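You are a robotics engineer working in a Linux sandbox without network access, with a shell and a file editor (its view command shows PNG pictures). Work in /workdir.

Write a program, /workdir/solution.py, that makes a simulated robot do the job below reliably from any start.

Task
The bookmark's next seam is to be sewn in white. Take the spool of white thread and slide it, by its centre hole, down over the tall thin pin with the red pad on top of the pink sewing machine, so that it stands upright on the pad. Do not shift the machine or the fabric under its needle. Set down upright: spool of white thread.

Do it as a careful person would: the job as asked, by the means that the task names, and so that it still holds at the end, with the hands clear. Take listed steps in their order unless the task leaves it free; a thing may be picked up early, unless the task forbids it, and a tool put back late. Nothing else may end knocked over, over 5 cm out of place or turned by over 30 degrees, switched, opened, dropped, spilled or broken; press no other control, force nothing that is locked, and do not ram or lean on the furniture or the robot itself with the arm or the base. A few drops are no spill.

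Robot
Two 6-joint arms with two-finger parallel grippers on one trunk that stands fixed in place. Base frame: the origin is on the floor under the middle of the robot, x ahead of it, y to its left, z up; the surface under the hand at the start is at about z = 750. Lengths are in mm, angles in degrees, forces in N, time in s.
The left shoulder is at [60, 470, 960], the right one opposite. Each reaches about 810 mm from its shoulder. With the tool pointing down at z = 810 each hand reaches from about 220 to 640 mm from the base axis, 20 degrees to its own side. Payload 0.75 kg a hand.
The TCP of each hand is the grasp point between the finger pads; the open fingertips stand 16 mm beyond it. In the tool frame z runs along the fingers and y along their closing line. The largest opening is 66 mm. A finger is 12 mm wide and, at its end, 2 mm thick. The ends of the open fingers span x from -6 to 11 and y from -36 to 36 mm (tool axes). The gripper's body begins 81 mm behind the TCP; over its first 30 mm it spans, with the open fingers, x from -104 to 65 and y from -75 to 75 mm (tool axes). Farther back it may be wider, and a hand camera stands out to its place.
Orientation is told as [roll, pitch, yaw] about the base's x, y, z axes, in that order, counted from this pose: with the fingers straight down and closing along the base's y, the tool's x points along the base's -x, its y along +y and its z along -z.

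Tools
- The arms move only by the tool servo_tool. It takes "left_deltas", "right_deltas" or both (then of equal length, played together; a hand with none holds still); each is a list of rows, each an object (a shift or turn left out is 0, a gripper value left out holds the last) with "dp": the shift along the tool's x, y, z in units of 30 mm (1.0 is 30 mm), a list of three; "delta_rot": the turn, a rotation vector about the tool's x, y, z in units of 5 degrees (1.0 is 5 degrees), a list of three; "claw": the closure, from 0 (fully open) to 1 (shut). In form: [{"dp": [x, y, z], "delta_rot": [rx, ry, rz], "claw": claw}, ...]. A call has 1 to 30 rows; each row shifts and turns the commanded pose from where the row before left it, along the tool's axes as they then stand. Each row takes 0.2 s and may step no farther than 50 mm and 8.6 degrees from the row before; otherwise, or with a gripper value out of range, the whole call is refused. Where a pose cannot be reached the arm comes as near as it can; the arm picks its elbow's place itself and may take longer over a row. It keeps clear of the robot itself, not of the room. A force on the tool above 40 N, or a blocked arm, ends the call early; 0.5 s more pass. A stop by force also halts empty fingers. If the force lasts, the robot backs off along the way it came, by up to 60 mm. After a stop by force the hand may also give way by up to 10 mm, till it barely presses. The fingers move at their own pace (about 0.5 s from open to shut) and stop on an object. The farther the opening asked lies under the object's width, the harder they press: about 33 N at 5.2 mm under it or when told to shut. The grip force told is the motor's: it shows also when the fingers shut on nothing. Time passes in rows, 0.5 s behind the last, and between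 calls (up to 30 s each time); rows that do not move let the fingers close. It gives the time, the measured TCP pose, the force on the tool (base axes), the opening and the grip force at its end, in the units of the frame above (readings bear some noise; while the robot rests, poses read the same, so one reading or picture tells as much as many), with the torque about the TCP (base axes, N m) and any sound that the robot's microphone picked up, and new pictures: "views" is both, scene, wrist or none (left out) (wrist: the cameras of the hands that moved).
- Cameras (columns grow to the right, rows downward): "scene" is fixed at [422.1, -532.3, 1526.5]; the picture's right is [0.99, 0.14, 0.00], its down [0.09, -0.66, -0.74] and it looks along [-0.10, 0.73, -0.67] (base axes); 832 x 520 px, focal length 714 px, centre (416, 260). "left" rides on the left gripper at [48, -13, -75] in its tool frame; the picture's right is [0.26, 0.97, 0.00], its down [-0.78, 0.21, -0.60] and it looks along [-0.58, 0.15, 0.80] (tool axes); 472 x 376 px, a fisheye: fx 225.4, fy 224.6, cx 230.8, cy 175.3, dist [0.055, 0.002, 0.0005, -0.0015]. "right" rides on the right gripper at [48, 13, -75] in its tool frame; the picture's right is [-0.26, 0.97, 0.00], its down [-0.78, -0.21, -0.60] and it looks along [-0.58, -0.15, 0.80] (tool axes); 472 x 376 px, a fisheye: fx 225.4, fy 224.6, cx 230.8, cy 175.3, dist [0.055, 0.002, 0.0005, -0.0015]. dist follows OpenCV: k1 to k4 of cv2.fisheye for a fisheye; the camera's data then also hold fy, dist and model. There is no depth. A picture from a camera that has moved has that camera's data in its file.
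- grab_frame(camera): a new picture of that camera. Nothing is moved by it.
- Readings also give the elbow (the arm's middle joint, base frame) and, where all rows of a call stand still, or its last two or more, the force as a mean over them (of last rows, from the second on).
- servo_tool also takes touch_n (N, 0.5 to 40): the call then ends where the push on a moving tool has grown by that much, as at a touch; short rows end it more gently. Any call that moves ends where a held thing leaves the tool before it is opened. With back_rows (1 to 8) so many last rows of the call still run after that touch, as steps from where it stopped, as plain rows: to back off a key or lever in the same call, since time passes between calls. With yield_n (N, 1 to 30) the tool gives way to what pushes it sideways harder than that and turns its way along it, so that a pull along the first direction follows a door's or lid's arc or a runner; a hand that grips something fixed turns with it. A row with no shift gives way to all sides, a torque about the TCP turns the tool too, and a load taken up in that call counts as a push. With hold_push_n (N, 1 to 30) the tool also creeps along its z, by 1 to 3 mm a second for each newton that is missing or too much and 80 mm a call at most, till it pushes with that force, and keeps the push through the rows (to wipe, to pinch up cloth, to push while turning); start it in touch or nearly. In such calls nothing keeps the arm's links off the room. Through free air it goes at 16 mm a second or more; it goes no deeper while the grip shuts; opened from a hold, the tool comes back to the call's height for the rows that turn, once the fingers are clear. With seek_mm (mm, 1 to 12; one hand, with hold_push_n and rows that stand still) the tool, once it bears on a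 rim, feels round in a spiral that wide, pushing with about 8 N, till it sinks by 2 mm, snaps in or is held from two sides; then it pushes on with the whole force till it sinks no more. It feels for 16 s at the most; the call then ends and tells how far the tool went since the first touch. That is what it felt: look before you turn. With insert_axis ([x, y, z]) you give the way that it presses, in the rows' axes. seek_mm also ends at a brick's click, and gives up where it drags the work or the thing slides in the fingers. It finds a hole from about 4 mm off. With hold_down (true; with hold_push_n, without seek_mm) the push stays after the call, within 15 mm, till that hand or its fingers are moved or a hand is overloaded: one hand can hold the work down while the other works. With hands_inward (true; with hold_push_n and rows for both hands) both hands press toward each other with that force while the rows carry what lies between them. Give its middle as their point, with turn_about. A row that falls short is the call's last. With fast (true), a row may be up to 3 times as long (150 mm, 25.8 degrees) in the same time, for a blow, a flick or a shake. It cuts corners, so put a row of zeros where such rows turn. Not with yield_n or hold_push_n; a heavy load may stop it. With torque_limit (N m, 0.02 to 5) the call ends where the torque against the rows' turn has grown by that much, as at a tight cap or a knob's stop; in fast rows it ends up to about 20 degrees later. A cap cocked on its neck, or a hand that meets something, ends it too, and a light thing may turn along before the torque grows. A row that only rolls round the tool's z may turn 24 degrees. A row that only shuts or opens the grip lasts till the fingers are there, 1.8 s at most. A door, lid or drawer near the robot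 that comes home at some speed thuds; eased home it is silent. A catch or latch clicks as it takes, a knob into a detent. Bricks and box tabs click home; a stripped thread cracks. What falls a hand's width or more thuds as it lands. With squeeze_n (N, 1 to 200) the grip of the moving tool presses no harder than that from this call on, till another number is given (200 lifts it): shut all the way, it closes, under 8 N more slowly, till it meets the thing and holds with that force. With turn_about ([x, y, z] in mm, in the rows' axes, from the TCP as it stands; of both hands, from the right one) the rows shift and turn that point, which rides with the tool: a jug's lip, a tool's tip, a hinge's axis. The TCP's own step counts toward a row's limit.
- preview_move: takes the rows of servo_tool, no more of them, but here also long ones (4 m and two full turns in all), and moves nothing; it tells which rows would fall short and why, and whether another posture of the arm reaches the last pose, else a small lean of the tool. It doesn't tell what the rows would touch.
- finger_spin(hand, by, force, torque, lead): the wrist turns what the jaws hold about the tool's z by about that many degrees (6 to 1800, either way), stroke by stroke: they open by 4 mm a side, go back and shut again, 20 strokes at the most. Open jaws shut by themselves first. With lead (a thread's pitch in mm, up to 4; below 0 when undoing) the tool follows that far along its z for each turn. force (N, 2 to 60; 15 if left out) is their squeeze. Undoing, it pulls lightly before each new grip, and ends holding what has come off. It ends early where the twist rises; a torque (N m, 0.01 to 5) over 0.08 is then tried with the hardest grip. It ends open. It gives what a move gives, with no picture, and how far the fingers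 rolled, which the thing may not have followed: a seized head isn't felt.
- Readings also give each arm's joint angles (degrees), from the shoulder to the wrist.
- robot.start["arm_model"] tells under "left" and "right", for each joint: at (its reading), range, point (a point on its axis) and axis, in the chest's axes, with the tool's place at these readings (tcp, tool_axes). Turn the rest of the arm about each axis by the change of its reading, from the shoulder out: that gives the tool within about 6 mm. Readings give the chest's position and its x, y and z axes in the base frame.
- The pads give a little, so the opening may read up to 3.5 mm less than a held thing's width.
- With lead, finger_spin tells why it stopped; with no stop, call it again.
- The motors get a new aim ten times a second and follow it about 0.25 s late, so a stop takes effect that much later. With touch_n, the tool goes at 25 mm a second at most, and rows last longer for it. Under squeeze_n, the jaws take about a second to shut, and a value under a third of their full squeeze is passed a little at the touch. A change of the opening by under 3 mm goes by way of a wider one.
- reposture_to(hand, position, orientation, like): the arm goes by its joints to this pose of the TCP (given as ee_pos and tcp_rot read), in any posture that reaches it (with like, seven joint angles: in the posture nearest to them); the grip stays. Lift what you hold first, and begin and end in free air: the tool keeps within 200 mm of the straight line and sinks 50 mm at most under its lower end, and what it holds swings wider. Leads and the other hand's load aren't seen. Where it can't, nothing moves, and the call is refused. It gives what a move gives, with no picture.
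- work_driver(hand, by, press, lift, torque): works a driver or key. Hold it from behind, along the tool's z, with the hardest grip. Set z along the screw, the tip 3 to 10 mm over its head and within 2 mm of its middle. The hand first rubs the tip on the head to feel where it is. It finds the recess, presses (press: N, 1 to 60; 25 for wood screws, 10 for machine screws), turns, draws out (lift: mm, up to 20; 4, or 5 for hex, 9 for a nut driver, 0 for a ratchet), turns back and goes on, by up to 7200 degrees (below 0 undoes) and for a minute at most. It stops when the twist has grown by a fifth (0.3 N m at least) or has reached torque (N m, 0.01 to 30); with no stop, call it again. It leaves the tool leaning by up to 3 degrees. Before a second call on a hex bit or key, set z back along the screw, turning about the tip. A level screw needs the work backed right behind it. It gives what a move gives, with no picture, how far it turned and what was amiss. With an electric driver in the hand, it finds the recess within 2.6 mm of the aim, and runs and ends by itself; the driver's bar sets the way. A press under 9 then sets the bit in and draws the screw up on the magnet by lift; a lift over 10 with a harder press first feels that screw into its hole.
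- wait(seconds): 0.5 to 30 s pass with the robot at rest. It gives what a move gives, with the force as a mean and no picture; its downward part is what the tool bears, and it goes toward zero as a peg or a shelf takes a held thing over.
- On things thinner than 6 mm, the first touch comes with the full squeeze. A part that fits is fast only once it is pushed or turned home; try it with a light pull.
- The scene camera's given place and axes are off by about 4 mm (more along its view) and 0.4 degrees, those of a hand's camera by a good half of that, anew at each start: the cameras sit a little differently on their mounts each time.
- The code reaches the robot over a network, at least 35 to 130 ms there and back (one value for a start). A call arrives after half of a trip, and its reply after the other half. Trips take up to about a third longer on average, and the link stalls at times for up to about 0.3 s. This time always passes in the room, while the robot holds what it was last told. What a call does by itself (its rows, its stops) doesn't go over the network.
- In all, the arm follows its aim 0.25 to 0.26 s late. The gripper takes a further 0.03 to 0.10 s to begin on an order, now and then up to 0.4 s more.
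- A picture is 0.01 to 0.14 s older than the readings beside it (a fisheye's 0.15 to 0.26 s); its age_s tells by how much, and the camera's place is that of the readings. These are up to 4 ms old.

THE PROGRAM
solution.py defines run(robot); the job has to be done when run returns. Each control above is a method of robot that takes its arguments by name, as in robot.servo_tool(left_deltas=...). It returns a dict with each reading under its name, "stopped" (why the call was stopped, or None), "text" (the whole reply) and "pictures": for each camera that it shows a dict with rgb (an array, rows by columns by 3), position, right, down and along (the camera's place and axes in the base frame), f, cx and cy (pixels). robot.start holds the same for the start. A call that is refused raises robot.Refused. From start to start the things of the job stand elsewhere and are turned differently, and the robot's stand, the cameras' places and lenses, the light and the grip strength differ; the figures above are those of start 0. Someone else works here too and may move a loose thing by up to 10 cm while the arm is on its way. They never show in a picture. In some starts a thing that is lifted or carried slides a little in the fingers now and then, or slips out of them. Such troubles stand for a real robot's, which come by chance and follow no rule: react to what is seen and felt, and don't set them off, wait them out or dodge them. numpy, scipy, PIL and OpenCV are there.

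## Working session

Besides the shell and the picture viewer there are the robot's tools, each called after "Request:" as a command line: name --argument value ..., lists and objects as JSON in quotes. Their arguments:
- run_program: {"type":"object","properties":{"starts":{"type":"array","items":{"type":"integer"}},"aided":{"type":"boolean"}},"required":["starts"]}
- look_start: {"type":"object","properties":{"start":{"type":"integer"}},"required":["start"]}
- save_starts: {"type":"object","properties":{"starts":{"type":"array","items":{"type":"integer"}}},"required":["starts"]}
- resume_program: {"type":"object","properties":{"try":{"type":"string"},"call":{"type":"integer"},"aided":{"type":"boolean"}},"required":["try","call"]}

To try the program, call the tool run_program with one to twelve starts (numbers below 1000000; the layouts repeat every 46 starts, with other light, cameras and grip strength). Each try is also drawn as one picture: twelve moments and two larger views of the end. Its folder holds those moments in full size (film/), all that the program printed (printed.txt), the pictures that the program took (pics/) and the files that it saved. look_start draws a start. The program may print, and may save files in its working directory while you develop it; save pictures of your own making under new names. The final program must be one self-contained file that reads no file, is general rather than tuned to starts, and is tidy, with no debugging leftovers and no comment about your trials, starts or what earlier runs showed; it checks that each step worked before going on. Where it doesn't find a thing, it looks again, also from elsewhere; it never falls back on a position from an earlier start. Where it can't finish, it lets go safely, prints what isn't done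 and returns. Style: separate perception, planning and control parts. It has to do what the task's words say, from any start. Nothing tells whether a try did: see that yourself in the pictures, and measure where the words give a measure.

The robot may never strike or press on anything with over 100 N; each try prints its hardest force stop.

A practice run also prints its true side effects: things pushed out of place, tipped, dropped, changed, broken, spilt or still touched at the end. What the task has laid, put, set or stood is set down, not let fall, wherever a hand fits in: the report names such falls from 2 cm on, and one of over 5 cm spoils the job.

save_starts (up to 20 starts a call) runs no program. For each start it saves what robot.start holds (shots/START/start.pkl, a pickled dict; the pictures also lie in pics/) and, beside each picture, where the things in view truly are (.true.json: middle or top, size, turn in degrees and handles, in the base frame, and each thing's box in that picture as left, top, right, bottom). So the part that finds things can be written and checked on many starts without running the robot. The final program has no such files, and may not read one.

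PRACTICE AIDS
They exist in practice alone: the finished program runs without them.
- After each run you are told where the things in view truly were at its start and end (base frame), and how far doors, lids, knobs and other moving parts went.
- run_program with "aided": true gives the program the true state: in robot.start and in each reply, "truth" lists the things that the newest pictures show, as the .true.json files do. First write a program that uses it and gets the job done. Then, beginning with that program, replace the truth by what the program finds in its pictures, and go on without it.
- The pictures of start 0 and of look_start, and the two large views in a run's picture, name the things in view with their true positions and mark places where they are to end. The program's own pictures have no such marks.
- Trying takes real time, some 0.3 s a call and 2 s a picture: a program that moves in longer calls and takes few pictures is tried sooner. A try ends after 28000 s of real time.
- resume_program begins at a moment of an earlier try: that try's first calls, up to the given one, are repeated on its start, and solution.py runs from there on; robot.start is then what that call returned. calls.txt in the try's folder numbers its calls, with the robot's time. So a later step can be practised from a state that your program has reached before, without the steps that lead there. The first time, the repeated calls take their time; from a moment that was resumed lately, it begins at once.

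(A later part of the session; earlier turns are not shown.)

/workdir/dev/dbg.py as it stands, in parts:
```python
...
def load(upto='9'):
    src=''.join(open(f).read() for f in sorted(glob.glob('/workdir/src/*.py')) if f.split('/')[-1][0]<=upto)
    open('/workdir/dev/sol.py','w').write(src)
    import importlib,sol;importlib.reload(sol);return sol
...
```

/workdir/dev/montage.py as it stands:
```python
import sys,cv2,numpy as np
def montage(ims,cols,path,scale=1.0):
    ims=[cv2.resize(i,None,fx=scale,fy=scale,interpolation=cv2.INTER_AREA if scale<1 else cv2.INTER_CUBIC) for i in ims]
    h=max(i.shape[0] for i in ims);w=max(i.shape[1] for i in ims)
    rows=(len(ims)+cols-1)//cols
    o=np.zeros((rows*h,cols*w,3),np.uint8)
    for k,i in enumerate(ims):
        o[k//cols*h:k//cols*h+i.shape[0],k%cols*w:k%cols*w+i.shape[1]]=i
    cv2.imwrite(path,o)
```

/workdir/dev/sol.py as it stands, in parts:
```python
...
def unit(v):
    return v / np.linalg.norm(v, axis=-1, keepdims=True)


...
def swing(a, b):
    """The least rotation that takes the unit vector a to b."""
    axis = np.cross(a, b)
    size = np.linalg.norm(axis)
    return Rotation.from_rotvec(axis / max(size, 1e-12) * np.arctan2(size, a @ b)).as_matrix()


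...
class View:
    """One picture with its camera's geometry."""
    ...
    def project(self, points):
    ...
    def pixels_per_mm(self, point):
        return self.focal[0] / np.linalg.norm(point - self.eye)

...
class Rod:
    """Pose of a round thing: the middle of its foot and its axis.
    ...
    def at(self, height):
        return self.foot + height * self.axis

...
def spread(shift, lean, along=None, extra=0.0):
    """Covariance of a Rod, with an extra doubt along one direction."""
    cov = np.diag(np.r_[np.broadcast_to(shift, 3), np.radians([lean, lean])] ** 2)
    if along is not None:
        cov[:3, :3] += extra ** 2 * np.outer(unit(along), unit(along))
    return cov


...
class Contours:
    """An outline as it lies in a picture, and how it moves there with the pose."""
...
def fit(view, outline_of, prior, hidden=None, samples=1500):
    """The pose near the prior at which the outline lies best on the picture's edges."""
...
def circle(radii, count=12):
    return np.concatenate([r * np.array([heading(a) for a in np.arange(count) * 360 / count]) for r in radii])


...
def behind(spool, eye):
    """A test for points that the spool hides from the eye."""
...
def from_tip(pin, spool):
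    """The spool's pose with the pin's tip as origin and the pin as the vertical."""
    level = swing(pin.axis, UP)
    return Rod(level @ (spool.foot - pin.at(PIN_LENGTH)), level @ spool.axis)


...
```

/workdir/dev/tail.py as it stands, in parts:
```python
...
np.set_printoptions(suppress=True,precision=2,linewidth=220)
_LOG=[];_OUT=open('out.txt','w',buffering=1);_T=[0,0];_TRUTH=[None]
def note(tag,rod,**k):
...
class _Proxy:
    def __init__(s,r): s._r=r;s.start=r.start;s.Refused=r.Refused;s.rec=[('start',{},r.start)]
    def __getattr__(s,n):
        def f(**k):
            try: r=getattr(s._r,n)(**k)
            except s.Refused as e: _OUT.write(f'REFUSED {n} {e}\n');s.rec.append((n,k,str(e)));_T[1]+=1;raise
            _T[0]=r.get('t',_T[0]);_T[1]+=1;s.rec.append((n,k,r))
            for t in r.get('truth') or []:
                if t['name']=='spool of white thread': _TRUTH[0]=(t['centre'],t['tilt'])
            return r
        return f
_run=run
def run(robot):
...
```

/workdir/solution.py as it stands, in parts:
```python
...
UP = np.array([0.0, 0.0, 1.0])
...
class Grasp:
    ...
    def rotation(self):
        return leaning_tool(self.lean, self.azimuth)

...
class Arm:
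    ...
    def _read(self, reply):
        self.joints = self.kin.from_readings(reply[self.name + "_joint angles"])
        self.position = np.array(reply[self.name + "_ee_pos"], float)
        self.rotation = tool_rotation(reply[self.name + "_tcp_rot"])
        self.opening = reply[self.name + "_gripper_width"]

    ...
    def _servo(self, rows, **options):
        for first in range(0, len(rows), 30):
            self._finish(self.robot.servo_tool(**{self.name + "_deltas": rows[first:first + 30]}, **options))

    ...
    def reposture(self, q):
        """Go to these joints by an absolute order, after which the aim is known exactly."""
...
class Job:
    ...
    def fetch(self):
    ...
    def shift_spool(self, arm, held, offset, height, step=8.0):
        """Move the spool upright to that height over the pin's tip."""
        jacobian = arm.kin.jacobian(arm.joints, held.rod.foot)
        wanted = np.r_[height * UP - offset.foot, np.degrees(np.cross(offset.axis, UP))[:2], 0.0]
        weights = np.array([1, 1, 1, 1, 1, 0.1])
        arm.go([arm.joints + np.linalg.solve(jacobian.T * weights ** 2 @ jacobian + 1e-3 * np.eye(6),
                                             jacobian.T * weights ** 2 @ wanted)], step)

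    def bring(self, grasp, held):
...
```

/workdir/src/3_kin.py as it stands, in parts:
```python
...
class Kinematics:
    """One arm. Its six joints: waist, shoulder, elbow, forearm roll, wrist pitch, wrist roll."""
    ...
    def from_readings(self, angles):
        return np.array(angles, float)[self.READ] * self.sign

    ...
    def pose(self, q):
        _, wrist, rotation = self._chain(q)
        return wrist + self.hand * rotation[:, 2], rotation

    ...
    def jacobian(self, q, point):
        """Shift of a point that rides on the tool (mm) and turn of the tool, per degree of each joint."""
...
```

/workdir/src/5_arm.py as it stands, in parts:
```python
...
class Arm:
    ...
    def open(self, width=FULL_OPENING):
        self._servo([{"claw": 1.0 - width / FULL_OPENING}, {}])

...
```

View /workdir/view/a.png

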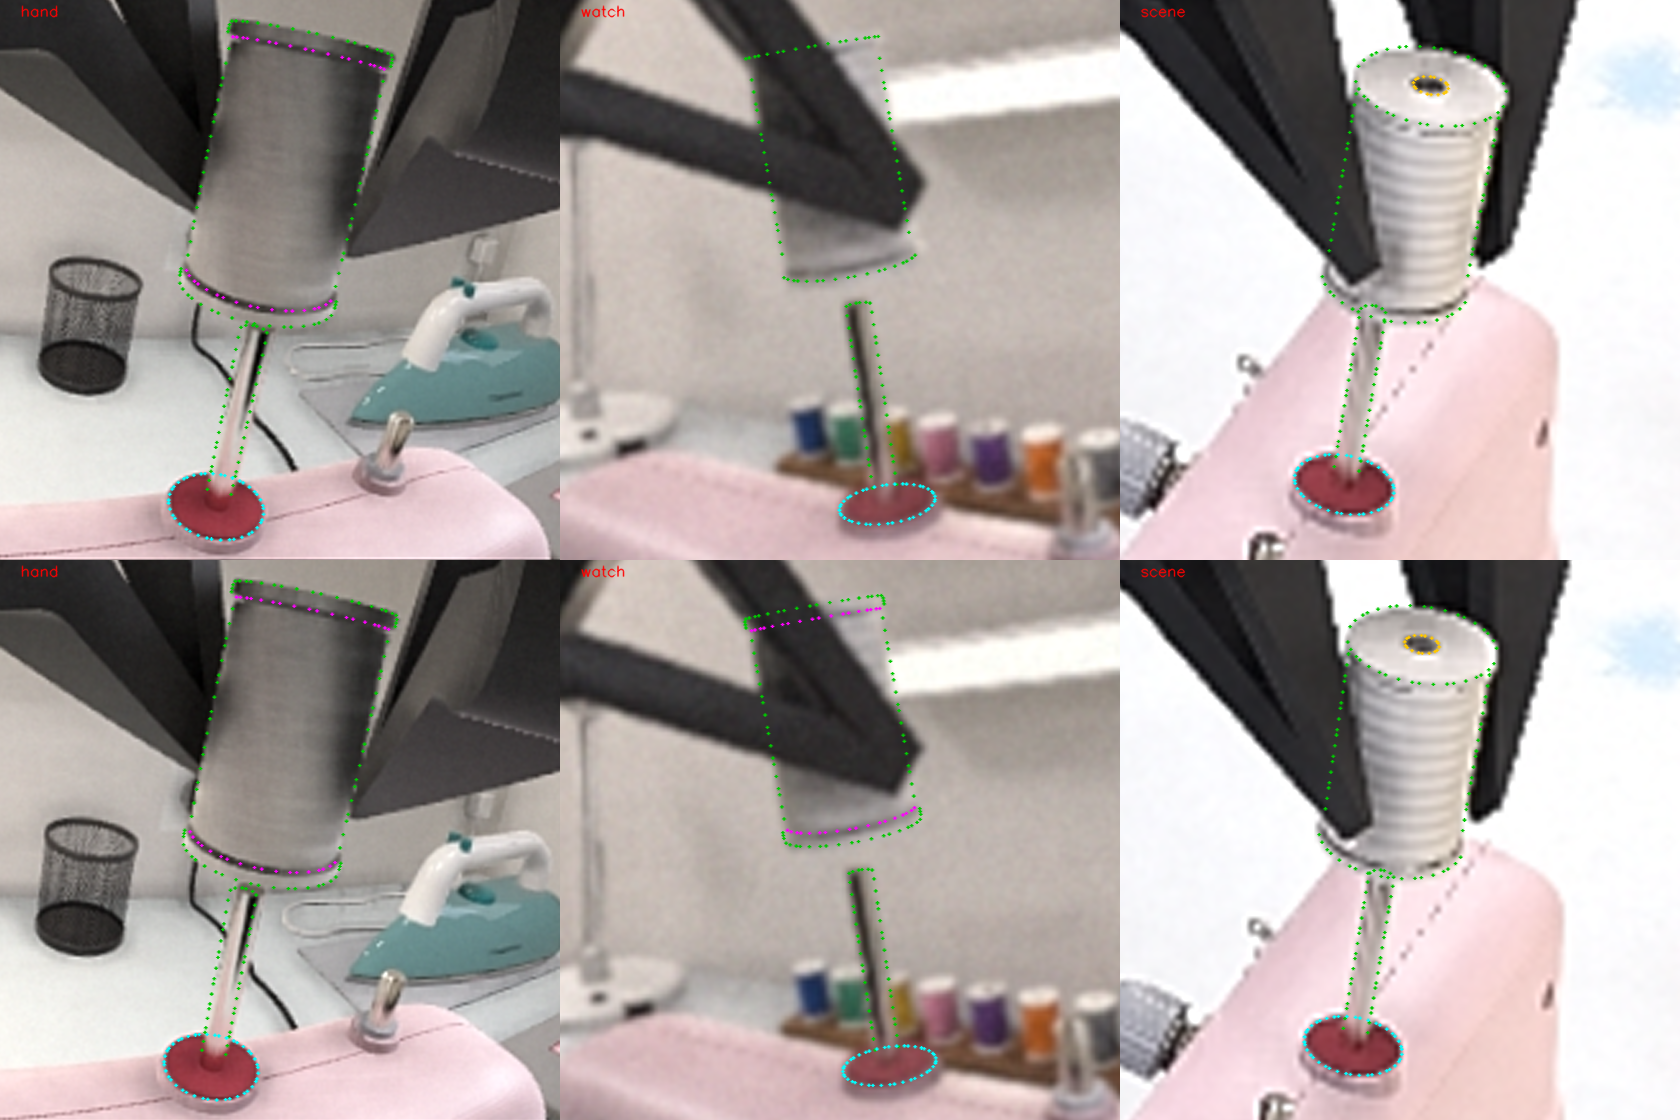

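```bash
cd /workdir/dev; cat > w2.py <<'EOF'
from dbg import *
S=load('2')
L=pickle.load(open('/workdir/runs/007_start9/log.pkl','rb'))['log']
for call in (29,33,37,41):
    A=[];B=[];rows=[]
    for e in L:
        if e['call']==call and e['pic'] is not None:
            v=S.View(e['pic']);pin=S.Rod(*e['pin']);sp=S.Rod(*e['spool'])
            o=S.from_tip(pin,sp)
            d=S.swing(pin.axis,S.UP)@S.unit(sp.foot-v.eye)
            h=S.unit(np.cross(d,S.UP));u=np.cross(h,d)
            rows.append((e['tag'],o.foot,d,h,u))
        if e['call']==call and e['tag']=='fused': tr=e['truth']
    A=np.array([x for r in rows for x in r[3:]]);B=np.array([x@r[1] for r in rows for x in r[3:]])
    x=np.linalg.lstsq(A,B,rcond=None)[0]
    print(call,'LS',x,'res(h,u)',A@x-B,'depth',[round(float((r[1]-x)@r[2]),1) for r in rows],'true',np.array(tr[0])-[522,60,1029],tr[1])
    xh=np.linalg.lstsq(A[[0,2,3]],B[[0,2,3]],rcond=None)[0];print('   horiz only',xh,A@xh-B)
print([r[2] for r in rows])
EOF
python w2.py
```

```text
29 LS [-31.93  30.98  24.61] res(h,u) [-0.36 -1.47  1.29  0.88 -0.74  0.54] depth [0.8, 8.4, 12.7] true [-31.  31.  23.] 1
   horiz only [-33.21  31.39  23.76] [ 0.   -2.77  0.   -0.   -1.85  0.22]
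33 LS [-2.36  1.41  8.41] res(h,u) [-1.    0.17  0.74 -0.28 -1.09  0.14] depth [3.0, 10.5, 10.3] true [-2.  1.  7.] 0
   horiz only [-3.77  1.13  8.9 ] [-0.    0.19  0.    0.   -2.52  0.61]
37 LS [1.52 1.12 7.28] res(h,u) [-1.01  0.22  0.73 -0.32 -1.08  0.13] depth [3.0, 10.8, 10.6] true [2. 2. 6.] 2
   horiz only [0.1  0.84 7.84] [-0.    0.33 -0.    0.   -2.52  0.66]
41 LS [-0.44 -0.44  8.68] res(h,u) [-1.06  0.42  0.33  0.   -1.06 -0.47] depth [2.5, 4.0, 6.8] true [0. 0. 7.] 1
   horiz only [-1.56 -0.98  8.88] [-0.    0.36  0.    0.   -2.28 -0.42]
[array([ 0.76, -0.51, -0.4 ]), array([ 0.74,  0.65, -0.18]), array([-0.22,  0.8 , -0.56])]
```

```bash
cd /workdir/dev; cat > w3.py <<'EOF'
from dbg import *
S=load('2')
L=pickle.load(open('/workdir/runs/007_start9/log.pkl','rb'))['log']
def crop(v,mid,half,items,size=560):
    k=size/(2*half);sg=-1 if v.dist is not None else 1
    M=np.array([[sg*k,0,size/2-sg*k*mid[0]],[0,sg*k,size/2-sg*k*mid[1]]])
    im=cv2.warpAffine(v.rgb[:,:,::-1].astype(np.uint8),M,(size,size),flags=cv2.INTER_CUBIC)
    for o,r in items:
        c=S.Contours(v,o(r,v))
        for seg,kind in zip(c.pixels,c.kind):
            for p in seg[::2]@M[:,:2].T+M[:,2]:
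                cv2.circle(im,(int(p[0]*16),int(p[1]*16)),22,[(0,200,0),(0,200,255),(255,255,0),(255,0,255)][kind],-1,cv2.LINE_AA,4)
    return im
a=[];b=[]
for e in L:
    if e['call'] in (41,) and e['pic'] is not None:
        v=S.View(e['pic']);pin=S.Rod(*e['pin']);sp=S.Rod(*e['spool'])
        mid=v.project(pin.at(30));half=32*v.pixels_per_mm(pin.foot)
        a.append(crop(v,mid,half,[]));b.append(crop(v,mid,half,[(S.pin_outline,pin),(S.spool_outline,sp)]))
cv2.imwrite('/workdir/view/a.png',np.vstack([np.hstack(a),np.hstack(b)]))
EOF
python w3.py
```

```text
(no output)
```

View /workdir/view/a.png

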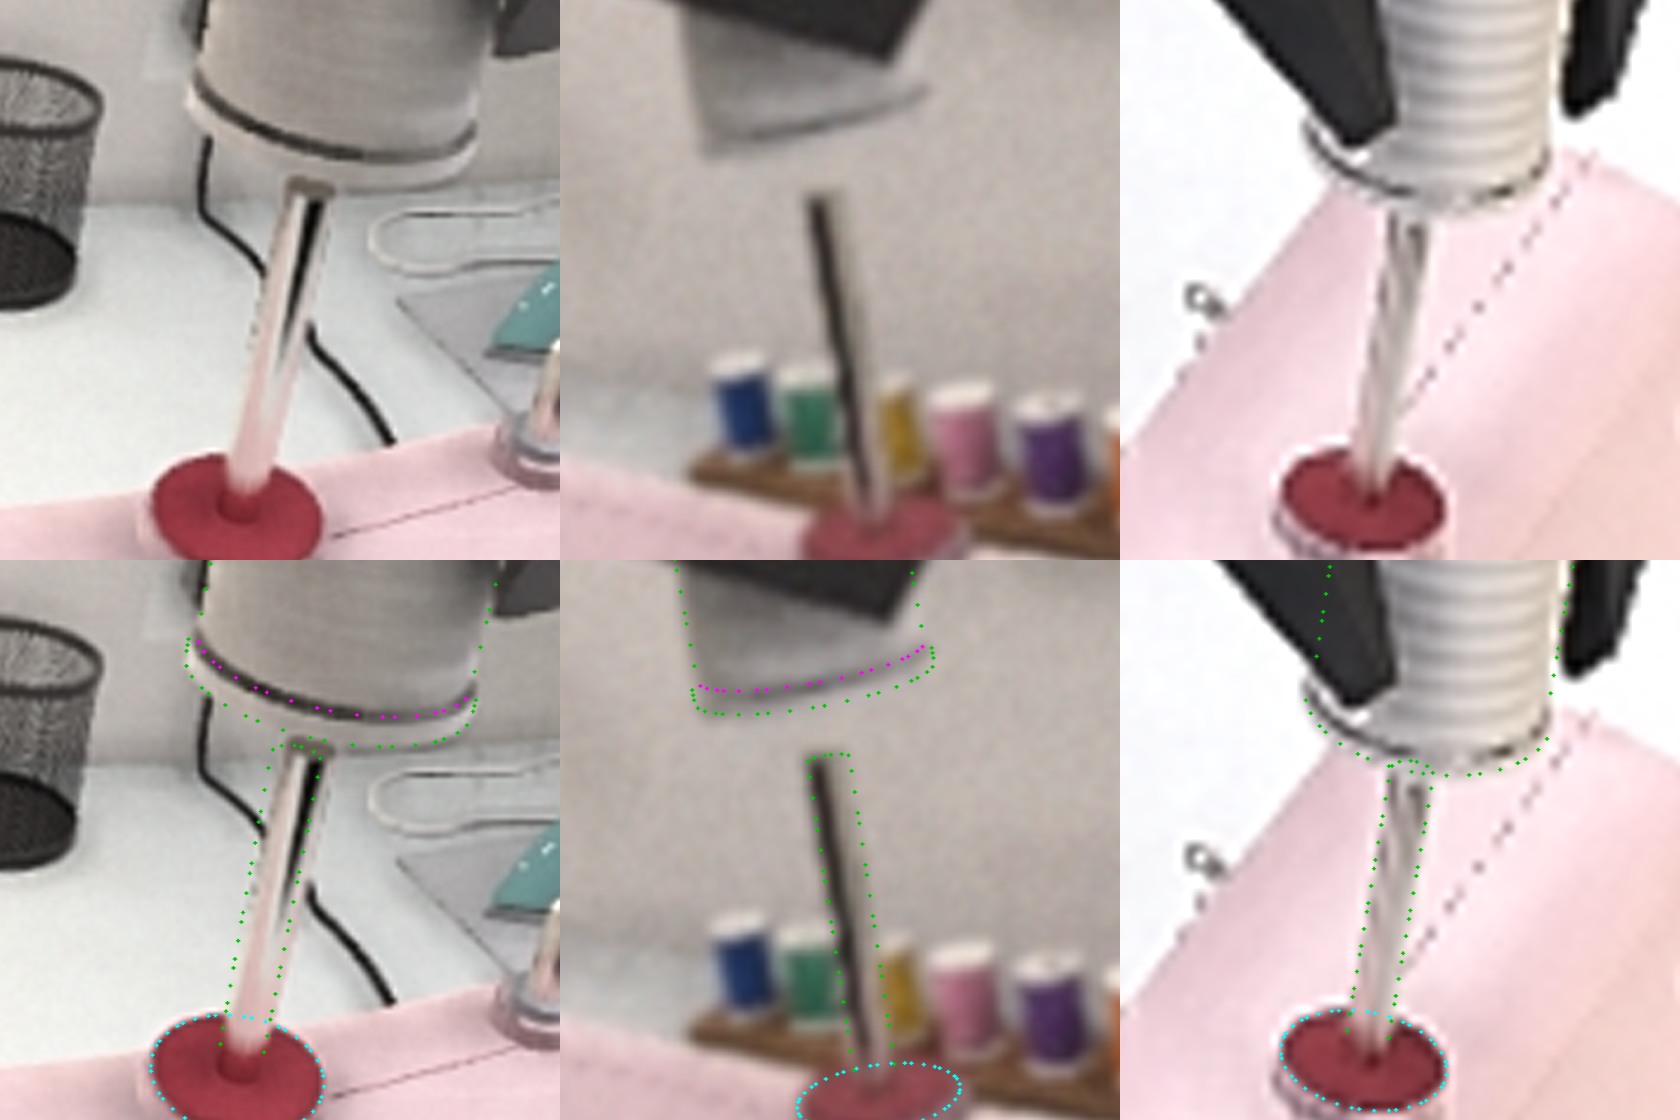

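```bash
cd /workdir; sed -n 38,44p runs/007_start9/calls.txt | cut -c1-200; python - <<'EOF'
import re
t=open('dev/tail.py').read()
t=t.replace("def __init__(s,r): s._r=r;s.start=r.start;s.Refused=r.Refused;s.rec=[('start',{},r.start)]",
"""def __init__(s,r):
        s._r=r;s.start=r.start;s.Refused=r.Refused;s.old=[]
        if globals().get('REPLAY'):
            s.old=_pk.load(open(f'/workdir/runs/{REPLAY[0]}/log.pkl','rb'))['rec'][:REPLAY[1]+1];s.start=s.old[0][2]
        s.rec=[('start',{},s.start)]""")
t=t.replace("""            try: r=getattr(s._r,n)(**k)
""","""            try:
                if _T[1]+1<len(s.old):
                    o=s.old[_T[1]+1];assert o[0]==n,(o[0],n,_T[1]);r=o[2]
                    if isinstance(r,str): raise s.Refused(r)
                else: r=getattr(s._r,n)(**k)
""")
t=t.replace("""_TRUTH[0]=(t['centre'],t['tilt'])
""","""_TRUTH[0]=(t['centre'],t['tilt'])
                if t['name']=='sewing machine' and _TRUTH[1]!=(t['centre'],t['yaw'],t['tilt']): _TRUTH[1]=(t['centre'],t['yaw'],t['tilt']);_OUT.write(f'MACHINE {_TRUTH[1]}\\n')
""").replace("_TRUTH=[None]","_TRUTH=[None,None]")
open('dev/tail.py','w').write(t)
EOF
cat > dev/e5.py <<'EOF'


REPLAY=('007_start9',41)
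def run(robot):
    job=Job(robot)
    grasp,held=job.fetch()
    arm,gauge,measure=job.bring(grasp,held)
    o=measure()
    arm._servo([{"claw":1.0},{},{}],squeeze_n=33)
    q0=arm.joints.copy()
    for d in ((0,0),(2.5,0),(0,-3),(-3,2)):
        o=measure()
        o2=Rod(o.foot-np.r_[d,0],o.axis)
        job.shift_spool(arm,held,o2,6.0)
        o=measure()
        axis=(arm.rotation.T@-UP).tolist()
        r=robot.servo_tool(left_deltas=[{}]*5,hold_push_n=4,seek_mm=5,insert_axis=axis)
        _OUT.write('SEEK '+r['text'][:900].replace('\n',' | ')+'\n')
        arm._read(r)
        o=measure()
        up=arm.rotation.T@UP
        n=int(max(0,22-o.foot[2])/6)+2
        r=robot.servo_tool(left_deltas=[{'dp':(up*6/30).tolist()}]*n+[{}])
        arm._read(r);note('arm',None,arm=arm,reply=r)
        o=measure()
        if o.foot[2]<5: break
        arm.reposture(arm.joints.copy())
EOF
cat src/*.py dev/e5.py dev/tail.py > solution.py
```

```text
38 61.6 s servo_tool
39 61.6 s grab_frame
40 61.7 s grab_frame
41 61.8 s grab_frame
42 64.1 s servo_tool
43 65.1 s servo_tool
44 66.0 s servo_tool
```

Request:
resume_program --try "007_start9" --call 41 --aided true

```text
start 9: the program crashed; ended at 138 s after 44 calls; force stops 0; side effects: spool white is still touched; sewing machine is still touched; picture: runs/008_start9/film.png
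truly, at the start (base frame, mm): spool of white thread middle [317.0, -69.0, 771.0], turned 102.0 degrees; spool pin top [522.0, 60.0, 969.0], turned -90.0 degrees; thread tension knob middle [466.0, 100.0, 924.0], turned to 135.0 degrees (shut 0.0, open 270.0); spindle cap middle [467.0, 51.0, 925.0], turned -90.0 degrees; top thread bobbin middle [475.0, 51.0, 924.0], turned -90.0 degrees; sewing light button middle [485.0, 8.0, 930.0], slid to -0.0 (shut 0.0, open 2.0); bobbin winder spindle middle [522.0, 18.0, 974.0], turned to -0.0 degrees (shut 0.0, open 360.0); handwheel middle [516.0, -43.0, 908.0], turned to -0.0 degrees (shut 0.0, open 360.0); start and stop button middle [471.0, 0.0, 854.0], slid to -0.0 (shut 0.0, open 2.0); sewing machine middle [514.0, 79.0, 879.0], turned -90.0 degrees; bobbin cover middle [484.0, 130.0, 802.0], slid to 0.0 (shut 0.0, open 34.0); lint brush middle [441.0, -116.0, 754.0], turned -82.0 degrees; presser foot lever middle [558.0, 127.0, 859.0], turned to -0.0 degrees (shut 0.0, open 75.0); presser foot middle [525.0, 129.0, 820.0], slid to 0.5 (shut 0.0, open 7.0); dotted fabric piece middle [511.0, 164.0, 802.0], its own corners [[467.0, 205.0, 795.0], [467.0, 123.0, 804.0], [555.0, 123.0, 804.0], [554.0, 204.0, 790.0]], 96% lying open; floral fabric piece middle [512.0, 165.0, 800.0], its own corners [[468.0, 204.0, 788.0], [468.0, 124.0, 803.0], [556.0, 124.0, 803.0], [556.0, 205.0, 789.0]], 98% lying open
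truly, at the end (base frame, mm): spool of white thread middle [523.0, 60.0, 990.0], turned 127.0 degrees; spool pin top [524.0, 60.0, 969.0], turned -91.0 degrees; bobbin winder spindle middle [523.0, 18.0, 974.0], turned to -0.0 degrees (shut 0.0, open 360.0); thread take-up lever middle [490.0, 118.0, 942.0], turned to 0.2 degrees (shut 0.0, open 60.0); top thread bobbin middle [476.0, 51.0, 924.0], turned -90.0 degrees; spindle cap middle [468.0, 52.0, 926.0], turned -91.0 degrees; sewing light button middle [486.0, 9.0, 931.0], slid to -0.0 (shut 0.0, open 2.0); thread tension knob middle [468.0, 101.0, 924.0], turned to 135.0 degrees (shut 0.0, open 270.0); speed switch middle [479.0, 0.0, 905.0], slid to 0.0 (shut 0.0, open 10.0); handwheel middle [516.0, -43.0, 908.0], turned to -0.0 degrees (shut 0.0, open 360.0); presser foot lever middle [560.0, 127.0, 859.0], turned to -0.0 degrees (shut 0.0, open 75.0); sewing machine middle [516.0, 79.0, 879.0], turned -91.0 degrees; start and stop button middle [472.0, 1.0, 855.0], slid to -0.0 (shut 0.0, open 2.0); presser foot middle [527.0, 129.0, 820.0], slid to 0.5 (shut 0.0, open 7.0); bobbin cover middle [486.0, 130.0, 802.0], slid to 0.0 (shut 0.0, open 34.0); lower bobbin middle [500.0, 135.0, 794.0], turned -91.0 degrees
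truly, parts that move: thread tension knob turns from 0 (shut) to 270 (open) degrees: 135 at the start, 135 to 135 on the way, 135 at the end; sewing light button slides from 0 (shut) to 2 (open) mm: -0 at the start, -0 to -0 on the way, -0 at the end; bobbin winder spindle turns from 0 (shut) to 360 (open) degrees: -0 at the start, -0 to -0 on the way, -0 at the end; handwheel turns from 0 (shut) to 360 (open) degrees: -0 at the start, -0 to -0 on the way, -0 at the end; start and stop button slides from 0 (shut) to 2 (open) mm: -0 at the start, -0 to -0 on the way, -0 at the end; bobbin cover slides from 0 (shut) to 34 (open) mm: 0 at the start, 0 to 0 on the way, 0 at the end; presser foot lever turns from 0 (shut) to 75 (open) degrees: -0 at the start, -0 to -0 on the way, -0 at the end; presser foot slides from 0 (shut) to 7 (open) mm: 0.5 at the start, 0.5 to 0.5 on the way, 0.5 at the end
Traceback (most recent call last):
  File "solution.py", line 1140, in run
    try: _run(p)
         ~~~~^^^
  File "solution.py", line 1088, in run
    n=int(max(0,22-o.foot[2])/6)+2
                   ^^^^^^
AttributeError: 'NoneType' object has no attribute 'foot'
```

```bash
cd /workdir; tail -n 18 runs/008_start9/out.txt | cut -c1-1100; tail -4 runs/008_start9/calls.txt
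```

```text
[70|123] arm left p[ 473.8   95.7 1032.6] q[-42.5  11.4 114.3  -2.5 -25.9   3.4] err[-0.09  3.13  1.12 -0.6  -1.01  0.48] F[-0.2, 1.9, -10.9] w23.8 
[73|123]   hand [-31.94  42.57   7.12] lean[ 4.6  -3.78] sd[1.37 0.96 0.77 1.39 0.98] pin.q=0.58 spool.q=0.74
[73|123]   watch [-34.65  54.85   3.16] lean[ 0.37 -2.05] sd[1.94 2.95 0.72 1.45 1.98] pin.q=0.46 spool.q=0.43 chi=45.35
[73|123]   scene [-38.77  50.04   2.79] lean[ 3.49 -3.89] sd[ 3.37 10.73  6.79  0.79  1.67] pin.q=0.75 spool.q=0.76 chi=19.43
[73|123] fused [-37.18  46.01   5.19] lean[ 3.54 -3.49] sd[0.45 0.43 0.46 0.65 0.67] TRUE ([485.0, 105.0, 1033.0], 3)
[74|125] arm left p[ 474.2   95.2 1030.9] q[-42.5  11.7 114.2  -2.5 -25.9   3.3] err[ 0.   0.3 -0.1  0.   0.  -0.1] F[1.8, -2.2, 5.6] w23.8 
[77|125]   hand [-31.95  42.11   6.05] lean[ 4.69 -4.27] sd[1.35 0.94 0.74 1.38 0.97] pin.q=0.57 spool.q=0.71
[77|125]   watch [-34.76  54.27   1.4 ] lean[ 1.08 -2.97] sd[1.89 2.92 0.65 1.42 1.93] pin.q=0.46 spool.q=0.43 chi=46.04
[77|125]   scene [-38.77  51.39  -0.62] lean[ 3.3  -4.15] sd[ 3.37 10.73  6.82  0.79  1.67] pin.q=0.75 spool.q=0.76 chi=18.19
[77|125] fused [-36.47  44.97   3.75] lean[ 3.45 -3.83] sd[0.44 0.41 0.43 0.65 0.66] TRUE ([486.0, 104.0, 1031.0], 3)
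[78|129] arm left p[ 506.6   50.7 1029.8] q[-43.8  21.8 102.8  -3.5 -29.9   3.2] err[ 0.04  0.23  1.04 -0.43  0.48  0.21] F[-10.5, 12.7, 1.0] w23.8 
[81|129]   hand [-1.38 -2.04  1.88] lean[1.34 0.59] sd[1.23 0.79 0.64 1.39 0.93] pin.q=0.56 spool.q=0.66
[81|129]   watch [-2.48 -1.32  2.04] lean[-3.34  4.2 ] sd[2.29 2.03 0.53 1.71 1.5 ] pin.q=0.43 spool.q=0.31 chi=22.29
[81|129]   scene [-3.73  3.7  -0.69] lean[-0.57  1.19] sd[ 2.83 10.    6.78  0.72  1.67] pin.q=0.68 spool.q=0.66 chi=7.90
[81|129] fused [-2.43 -1.24  1.5 ] lean[-1.59  3.07] sd[0.25 0.2  0.21 0.45 0.43] TRUE ([519.0, 61.0, 1031.0], 3)
MACHINE ([516.0, 79.0, 879.0], -91.0, 0)
SEEK t: 137.9 | left_ee_pos: [510.4, 49.5, 988.8] | left_tcp_rot: [13.4, -86.9, -55.2] | left_wrist_force: [1.1, -0.4, -0.3] | left_mean force: [-0.53, 1.71, 7.03] | left_torque: [0.37, 0.37, 0.07] | left_gripper_width: 23.8 | left_grasp_force: 25.6 | left_joint angles: [43.6, 27.7, 0.0, 103.8, 2.9, -38.4, -2.9] | left_elbow: [199.2, 336.9, 1198.1] | right_ee_pos: [461.8, -12.0, 1033.4] | right_tcp_rot: [-0.5, -52.2, 49.2] | right_wrist_force: [-0.6, -1.6, -1.9] | right_mean force: [-0.81, -0.93, 0.27] | right_torque: [0.2, -0.16, 0.03] | right_gripper_width: 66.0 | right_grasp_force: 0.1 | right_joint angles: [48.8, 20.0, 0.0, 82.6, -0.6, 25.2, 0.3] | right_elbow: [163.8, -351.0, 1220.9] | left joints allow a turn about the tool's z of: [170.0, -170.0] | the left tool went since the first touch: [2.3, 0.7, -38.3] | chest position: [-0.3, -0.0, 959.9] | chest axes: [[1.0, 0.0, 0.0001], [0.0, 1.0, 0.0], [-0.0001, 0.0, 1.0]] | stopped in r
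real 190s cpu 21s
82 137.9 s servo_tool
83 137.9 s grab_frame
84 138.0 s grab_frame
85 138.1 s grab_frame
```

View /workdir/runs/008_start9/film.png

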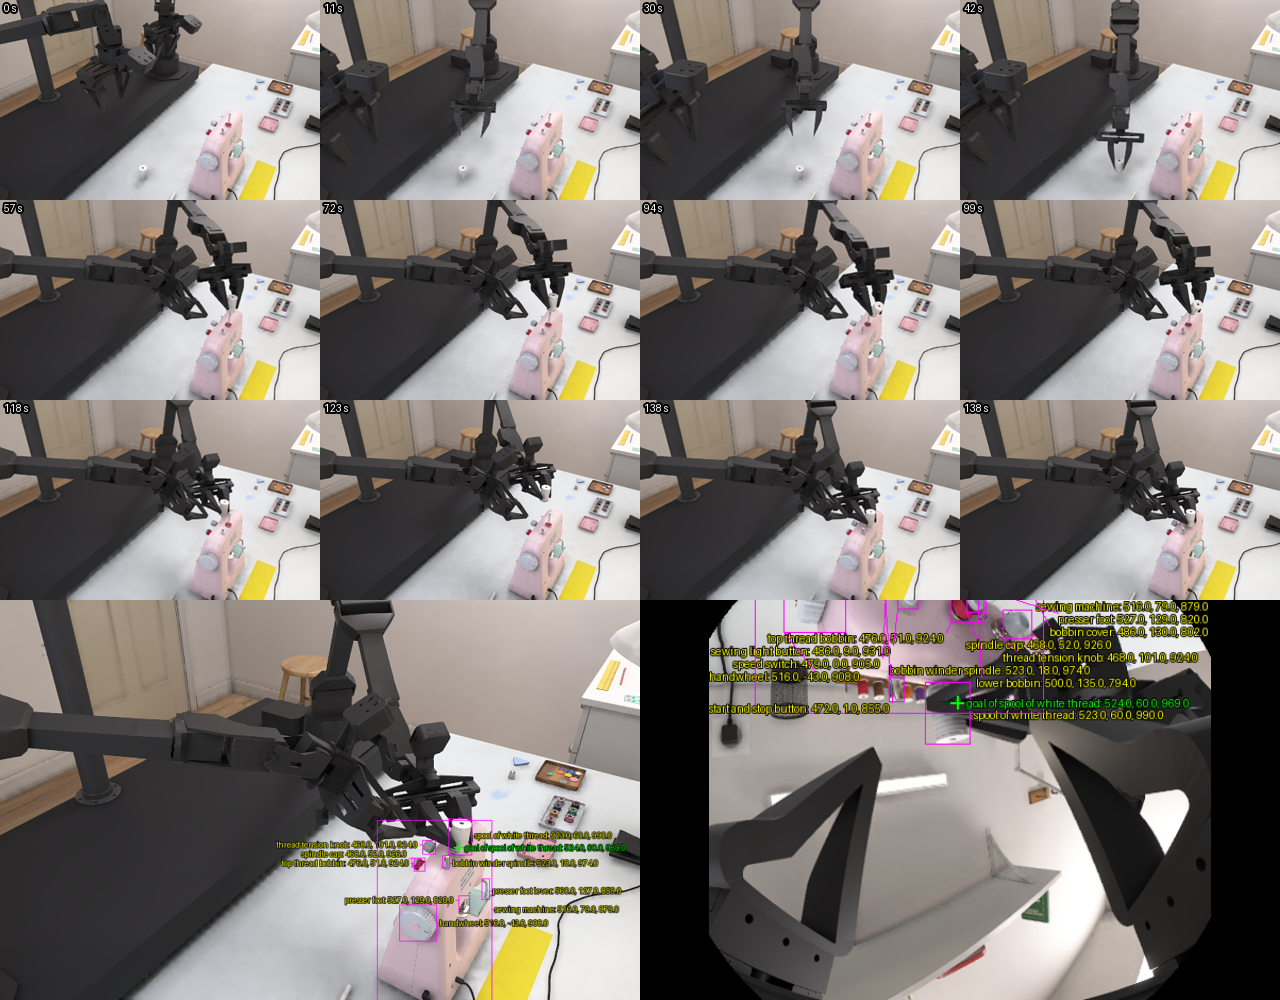

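```bash
cd /workdir; awk '/^\[41\|/{f=1} f' runs/008_start9/out.txt | grep -v '  watch\|  scene\|  hand' | sed -e 's/| left_torque.*left joints allow/.../' -e 's/| chest position.*| stopped/ stopped/' | cut -c1-700 | head -40
```

```text
[41|62] fused [-0.57 -1.06  8.47] lean[-0.86  0.25] sd[0.25 0.22 0.22 0.44 0.43] TRUE ([522.0, 60.0, 1036.0], 1)
[42|72] arm left p[ 519.1   53.6 1044.1] q[-42.2  21.9  77.4  -0.1  29.    1.3] err[ 0.13  2.29  0.64 -0.15 -0.19  0.43] F[6.5, -5.2, -2.0] w23.7 
[45|72] fused [ 0.34 -0.74 13.36] lean[-1.13  0.54] sd[0.24 0.22 0.21 0.43 0.42] TRUE ([522.0, 60.0, 1041.0], 2)
[46|75] arm left p[ 520.    54.7 1037.7] q[-42.   22.4  77.4  -0.7  29.4   1.3] err[-0.09  0.29  1.09 -0.24 -0.48  0.32] F[-11.9, 10.1, -4.1] w23.7 
[49|75] fused [1.3  1.19 7.06] lean[0.12 1.27] sd[0.25 0.22 0.23 0.47 0.46] TRUE ([523.0, 61.0, 1035.0], 1)
MACHINE ([513.0, 79.0, 879.0], -90.0, 1)
SEEK t: 93.8 | left_ee_pos: [528.5, 53.8, 1025.1] | left_tcp_rot: [-0.7, -53.4, -41.6] | left_wrist_force: [0.1, 2.0, 8.6] | left_mean force: [1.35, -1.83, 10.37] ... a turn about the tool's z of: [170.0, -180.0] | the left tool went since the first touch: [6.3, 0.2, -6.7] | chest position: [-0.3, -0.1, 959.9] | chest axes: [[1.0, 0.0, 0.0001], [0.0, 1.0, 0.0001], [-0.0001, -0.0001, 1.0]]
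[53|94] fused [13.96  0.9  -4.79] lean[ 11.37 -12.6 ] sd[0.32 0.27 0.2  0.57 0.57] TRUE ([536.0, 58.0, 1025.0], 30)
MACHINE ([514.0, 79.0, 879.0], -90.0, 0)
[54|97] arm left p[ 524.7   55.  1034.2] q[-41.5  23.5  75.8  -1.7  30.9   2.2] err[ 0.41  1.39 -0.51 -1.24  1.02  1.22] F[-14.8, 12.7, -7.0] w23.8 
[57|97] fused [0.56 5.73 9.69] lean[ 24.97 -20.06] sd[0.27 0.24 0.21 0.45 0.45] TRUE ([531.0, 59.0, 1034.0], 33)
[58|99] arm left p[ 525.1   55.  1030.2] q[-41.5  23.9  75.8  -1.7  31.    2.2] err[0.  0.4 0.  0.  0.1 0. ] F[3.3, -3.4, 5.6] w23.8 
[61|99] fused [2.2  4.85 6.91] lean[ 24.64 -20.1 ] sd[0.37 0.32 0.26 0.6  0.58] TRUE ([531.0, 59.0, 1029.0], 34)
[62|104] arm left p[ 475.3   95.3 1047.5] q[-42.4  10.2 113.1  -2.6 -24.    3.6] err[ 0.01  1.93 -0.08 -0.7   0.89  0.68] F[14.0, -10.8, -1.8] w23.8 
[65|104] fused [-37.08  47.31  19.27] lean[ 3.29 -0.43] sd[0.31 0.43 0.41 0.49 0.6 ] TRUE ([486.0, 104.0, 1048.0], 2)
SEEK t: 118.4 | left_ee_pos: [475.0, 94.8, 983.9] | left_tcp_rot: [9.9, -82.3, -51.3] | left_wrist_force: [0.8, 0.0, 4.7] | left_mean force: [3.12, -2.8, 5.92] ... a turn about the tool's z of: [170.0, -170.0] | chest position: [-0.2, -0.0, 959.9] | chest axes: [[1.0, 0.0, 0.0], [0.0, 1.0, 0.0], [0.0, 0.0, 1.0]]
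[69|118] fused [-34.83  46.37 -43.73] lean[ 1.33 -0.49] sd[0.3  0.34 0.34 0.48 0.61] TRUE ([487.0, 105.0, 985.0], 1)
[70|123] arm left p[ 473.8   95.7 1032.6] q[-42.5  11.4 114.3  -2.5 -25.9   3.4] err[-0.09  3.13  1.12 -0.6  -1.01  0.48] F[-0.2, 1.9, -10.9] w23.8 
[73|123] fused [-37.18  46.01   5.19] lean[ 3.54 -3.49] sd[0.45 0.43 0.46 0.65 0.67] TRUE ([485.0, 105.0, 1033.0], 3)
[74|125] arm left p[ 474.2   95.2 1030.9] q[-42.5  11.7 114.2  -2.5 -25.9   3.3] err[ 0.   0.3 -0.1  0.   0.  -0.1] F[1.8, -2.2, 5.6] w23.8 
[77|125] fused [-36.47  44.97   3.75] lean[ 3.45 -3.83] sd[0.44 0.41 0.43 0.65 0.66] TRUE ([486.0, 104.0, 1031.0], 3)
[78|129] arm left p[ 506.6   50.7 1029.8] q[-43.8  21.8 102.8  -3.5 -29.9   3.2] err[ 0.04  0.23  1.04 -0.43  0.48  0.21] F[-10.5, 12.7, 1.0] w23.8 
[81|129] fused [-2.43 -1.24  1.5 ] lean[-1.59  3.07] sd[0.25 0.2  0.21 0.45 0.43] TRUE ([519.0, 61.0, 1031.0], 3)
MACHINE ([516.0, 79.0, 879.0], -91.0, 0)
SEEK t: 137.9 | left_ee_pos: [510.4, 49.5, 988.8] | left_tcp_rot: [13.4, -86.9, -55.2] | left_wrist_force: [1.1, -0.4, -0.3] | left_mean force: [-0.53, 1.71, 7.03] ... a turn about the tool's z of: [170.0, -170.0] | the left tool went since the first touch: [2.3, 0.7, -38.3]  stopped in r
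real 190s cpu 21s
```

```bash
cd /workdir/dev; cat > w4.py <<'EOF'
from dbg import *
import re
S=load('5')
D=pickle.load(open('/workdir/runs/007_start9/log.pkl','rb'))
rec=D['rec'];kin=S.Kinematics('left',rec[0][2])
err={}
for l in open('/workdir/runs/007_start9/out.txt'):
    m=re.match(r'\[(\d+)\|\d+\] arm left.*err\[(.*?)\]',l)
    if m: err[int(m[1])]=np.array(m[2].split(),float)
T=[];E=[];Q=[];C=[]
for c,e in err.items():
    if c<43: continue
    r=rec[c][2];q=kin.from_readings(r['left_joint angles']);p,_=kin.pose(q)
    J=kin.jacobian(q,p)
    tau=(J[:3].T@r['left_wrist_force']/1000+np.radians(J[3:]).T@r['left_torque'])*57.3
    T.append(tau);E.append(e);Q.append(q);C.append(c)
T=np.array(T);E=np.array(E);Q=np.array(Q)
for j in range(6):
    a=np.polyfit(E[:,j],T[:,j],1);res=T[:,j]-np.polyval(a,E[:,j]);print(j,a,'res',res.std(),'in deg',res.std()/abs(a[0]),'range',T[:,j].min(),T[:,j].max())
im=np.full((1200,1500,3),255,np.uint8)
for j in range(6):
    y0=100+200*j;a=np.polyfit(E[:,j],T[:,j],1);k=60 if j!=1 else 35
    aim=Q[:,j]-E[:,j]
    for arr,col in ((aim-aim.mean(),(0,0,0)),(Q[:,j]-Q[:,j].mean(),(0,0,255)),(T[:,j]/T[:,j].std()*0.5,(0,180,0))):
        pts=np.c_[np.arange(len(arr))*7+10,y0-k*arr].astype(np.int32);cv2.polylines(im,[pts],False,col,1,cv2.LINE_AA)
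cv2.imwrite('/workdir/view/a.png',im)
print(rec[100][2]['text'][:1500])
EOF
python w4.py
```

```text
0 [ 1.36 -0.01] res 0.45093092938694335 in deg 0.3327293241828362 range -1.2488865386023105 0.936691145972937
1 [ 1.51 -1.63] res 1.1673956047243923 in deg 0.7730119583690247 range -3.1727812637303843 3.9084600286556688
2 [ 5.04 -2.81] res 2.107733188619024 in deg 0.4178705547182666 range -5.246563750783452 5.9885723524478305
3 [0.04 0.  ] res 0.05992263472920438 in deg 1.514137784780629 range -0.13998959280118997 0.20048674302389172
4 [2.01 0.18] res 1.12663555298641 in deg 0.5592430646010674 range -2.984447410926302 3.1625047625630796
5 [-0.  0.] res 0.05566975227767552 in deg 947.3080368246921 range -0.10997003415454107 0.12838190555530465
t: 114.6
left_ee_pos: [523.9, 57.2, 1039.4]
left_tcp_rot: [2.5, -50.0, -44.7]
left_wrist_force: [3.0, -2.4, 2.6]
left_torque: [0.22, 0.29, -0.04]
left_gripper_width: 23.9
left_grasp_force: 15.4
left_joint angles: [41.7, 22.8, 0.0, 76.0, -0.5, 31.2, -1.5]
left_elbow: [188.0, 356.1, 1212.9]
right_ee_pos: [461.6, -11.8, 1034.6]
right_tcp_rot: [-0.5, -52.3, 49.2]
right_wrist_force: [-1.2, -1.3, 0.4]
right_torque: [-0.02, -0.03, 0.04]
right_gripper_width: 66.0
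right_grasp_force: 0.1
right_joint angles: [48.8, 19.9, 0.0, 82.6, -0.6, 25.2, 0.2]
right_elbow: [164.1, -351.0, 1222.1]
left joints allow a turn about the tool's z of: [170.0, -170.0]
chest position: [-0.2, -0.0, 959.9]
chest axes: [[1.0, 0.0, 0.0], [0.0, 1.0, 0.0], [0.0, 0.0, 1.0]]
```

View /workdir/view/a.png

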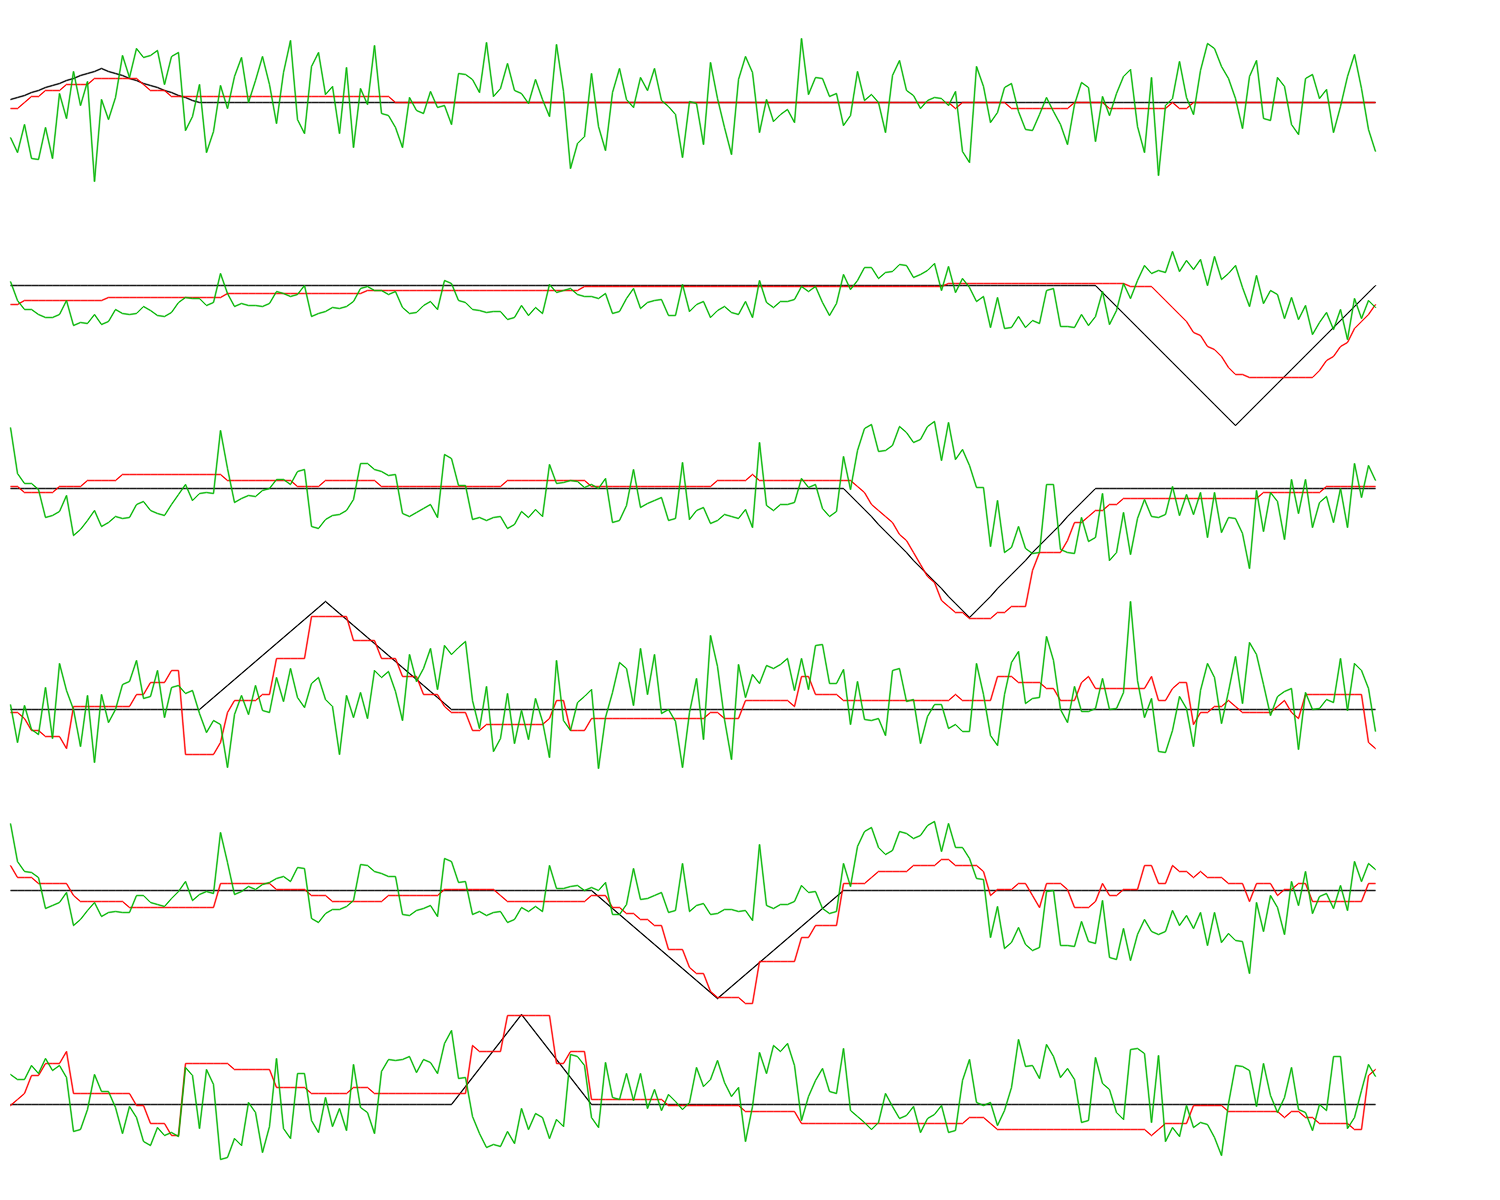

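```bash
cd /workdir/dev; cat >> dbg.py <<'EOF'
def crop(S,v,mid,half,items,size=400,label='',wide=1.0,dot=20):
    k=size/(2*half);sg=-1 if v.dist is not None else 1;W=int(size*wide)
    M=np.array([[sg*k,0,W/2-sg*k*mid[0]],[0,sg*k,size/2-sg*k*mid[1]]])
    im=cv2.warpAffine(v.rgb[:,:,::-1].astype(np.uint8),M,(W,size),flags=cv2.INTER_CUBIC)
    for o,r in items:
        c=S.Contours(v,o(r,v))
        for seg,kind in zip(c.pixels,c.kind):
            for p in seg[::2]@M[:,:2].T+M[:,2]:
                cv2.circle(im,(int(p[0]*16),int(p[1]*16)),dot,[(0,200,0),(0,200,255),(255,255,0),(255,0,255),(255,0,0)][kind],-1,cv2.LINE_AA,4)
    for i,l in enumerate(label.split('\n')): cv2.putText(im,l,(4,16+16*i),0,0.45,(0,0,255),1,cv2.LINE_AA)
    return im
EOF
cat > w5.py <<'EOF'
from dbg import *
S=load('2')
ims=[]
for run,calls in (('007_start9',(29,33,41,45,170,190)),('008_start9',(49,73,81))):
  L=pickle.load(open(f'/workdir/runs/{run}/log.pkl','rb'))['log']
  for e in L:
    if e['call'] in calls and e['pic'] is not None and 'hand' in e['tag']:
        v=S.View(e['pic']);pin=S.Rod(*e['pin']);sp=S.Rod(*e['spool'])
        p=S.fit(v,S.pin_outline,S.Rod(pin.foot,pin.axis,S.spread(2.5,3.0)),S.behind(sp,v.eye))
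        print(e['call'],pin.at(39),round(pin.quality,2),p.at(39),round(p.quality,2))
        ims.append(crop(S,v,v.project(pin.at(20)),28*v.pixels_per_mm(pin.foot),[(S.pin_outline,p)],size=560,wide=0.55,label=str(e['call'])))
montage(ims,5,'/workdir/view/a.png')
EOF
python w5.py
```

```text
29 [ 521.38   56.66 1005.23] 0.71 [ 521.4    56.62 1005.04] 0.71
33 [ 520.67   57.3  1006.01] 0.62 [ 519.37   55.68 1005.88] 0.65
41 [ 520.28   57.4  1006.33] 0.6 [ 519.22   55.79 1005.61] 0.64
45 [ 520.04   56.53 1004.74] 0.61 [ 519.64   56.45 1004.76] 0.67
170 [ 519.36   56.31 1005.27] 0.63 [ 520.49   55.5  1006.65] 0.65
190 [ 519.59   56.39 1005.17] 0.63 [ 519.66   56.46 1005.44] 0.63
49 [ 519.52   56.4  1006.53] 0.62 [ 519.47   56.09 1004.82] 0.65
73 [ 510.47   52.1  1007.91] 0.58 [ 510.92   52.05 1007.88] 0.58
81 [ 513.2    50.19 1007.56] 0.56 [ 513.58   49.85 1007.47] 0.56
```

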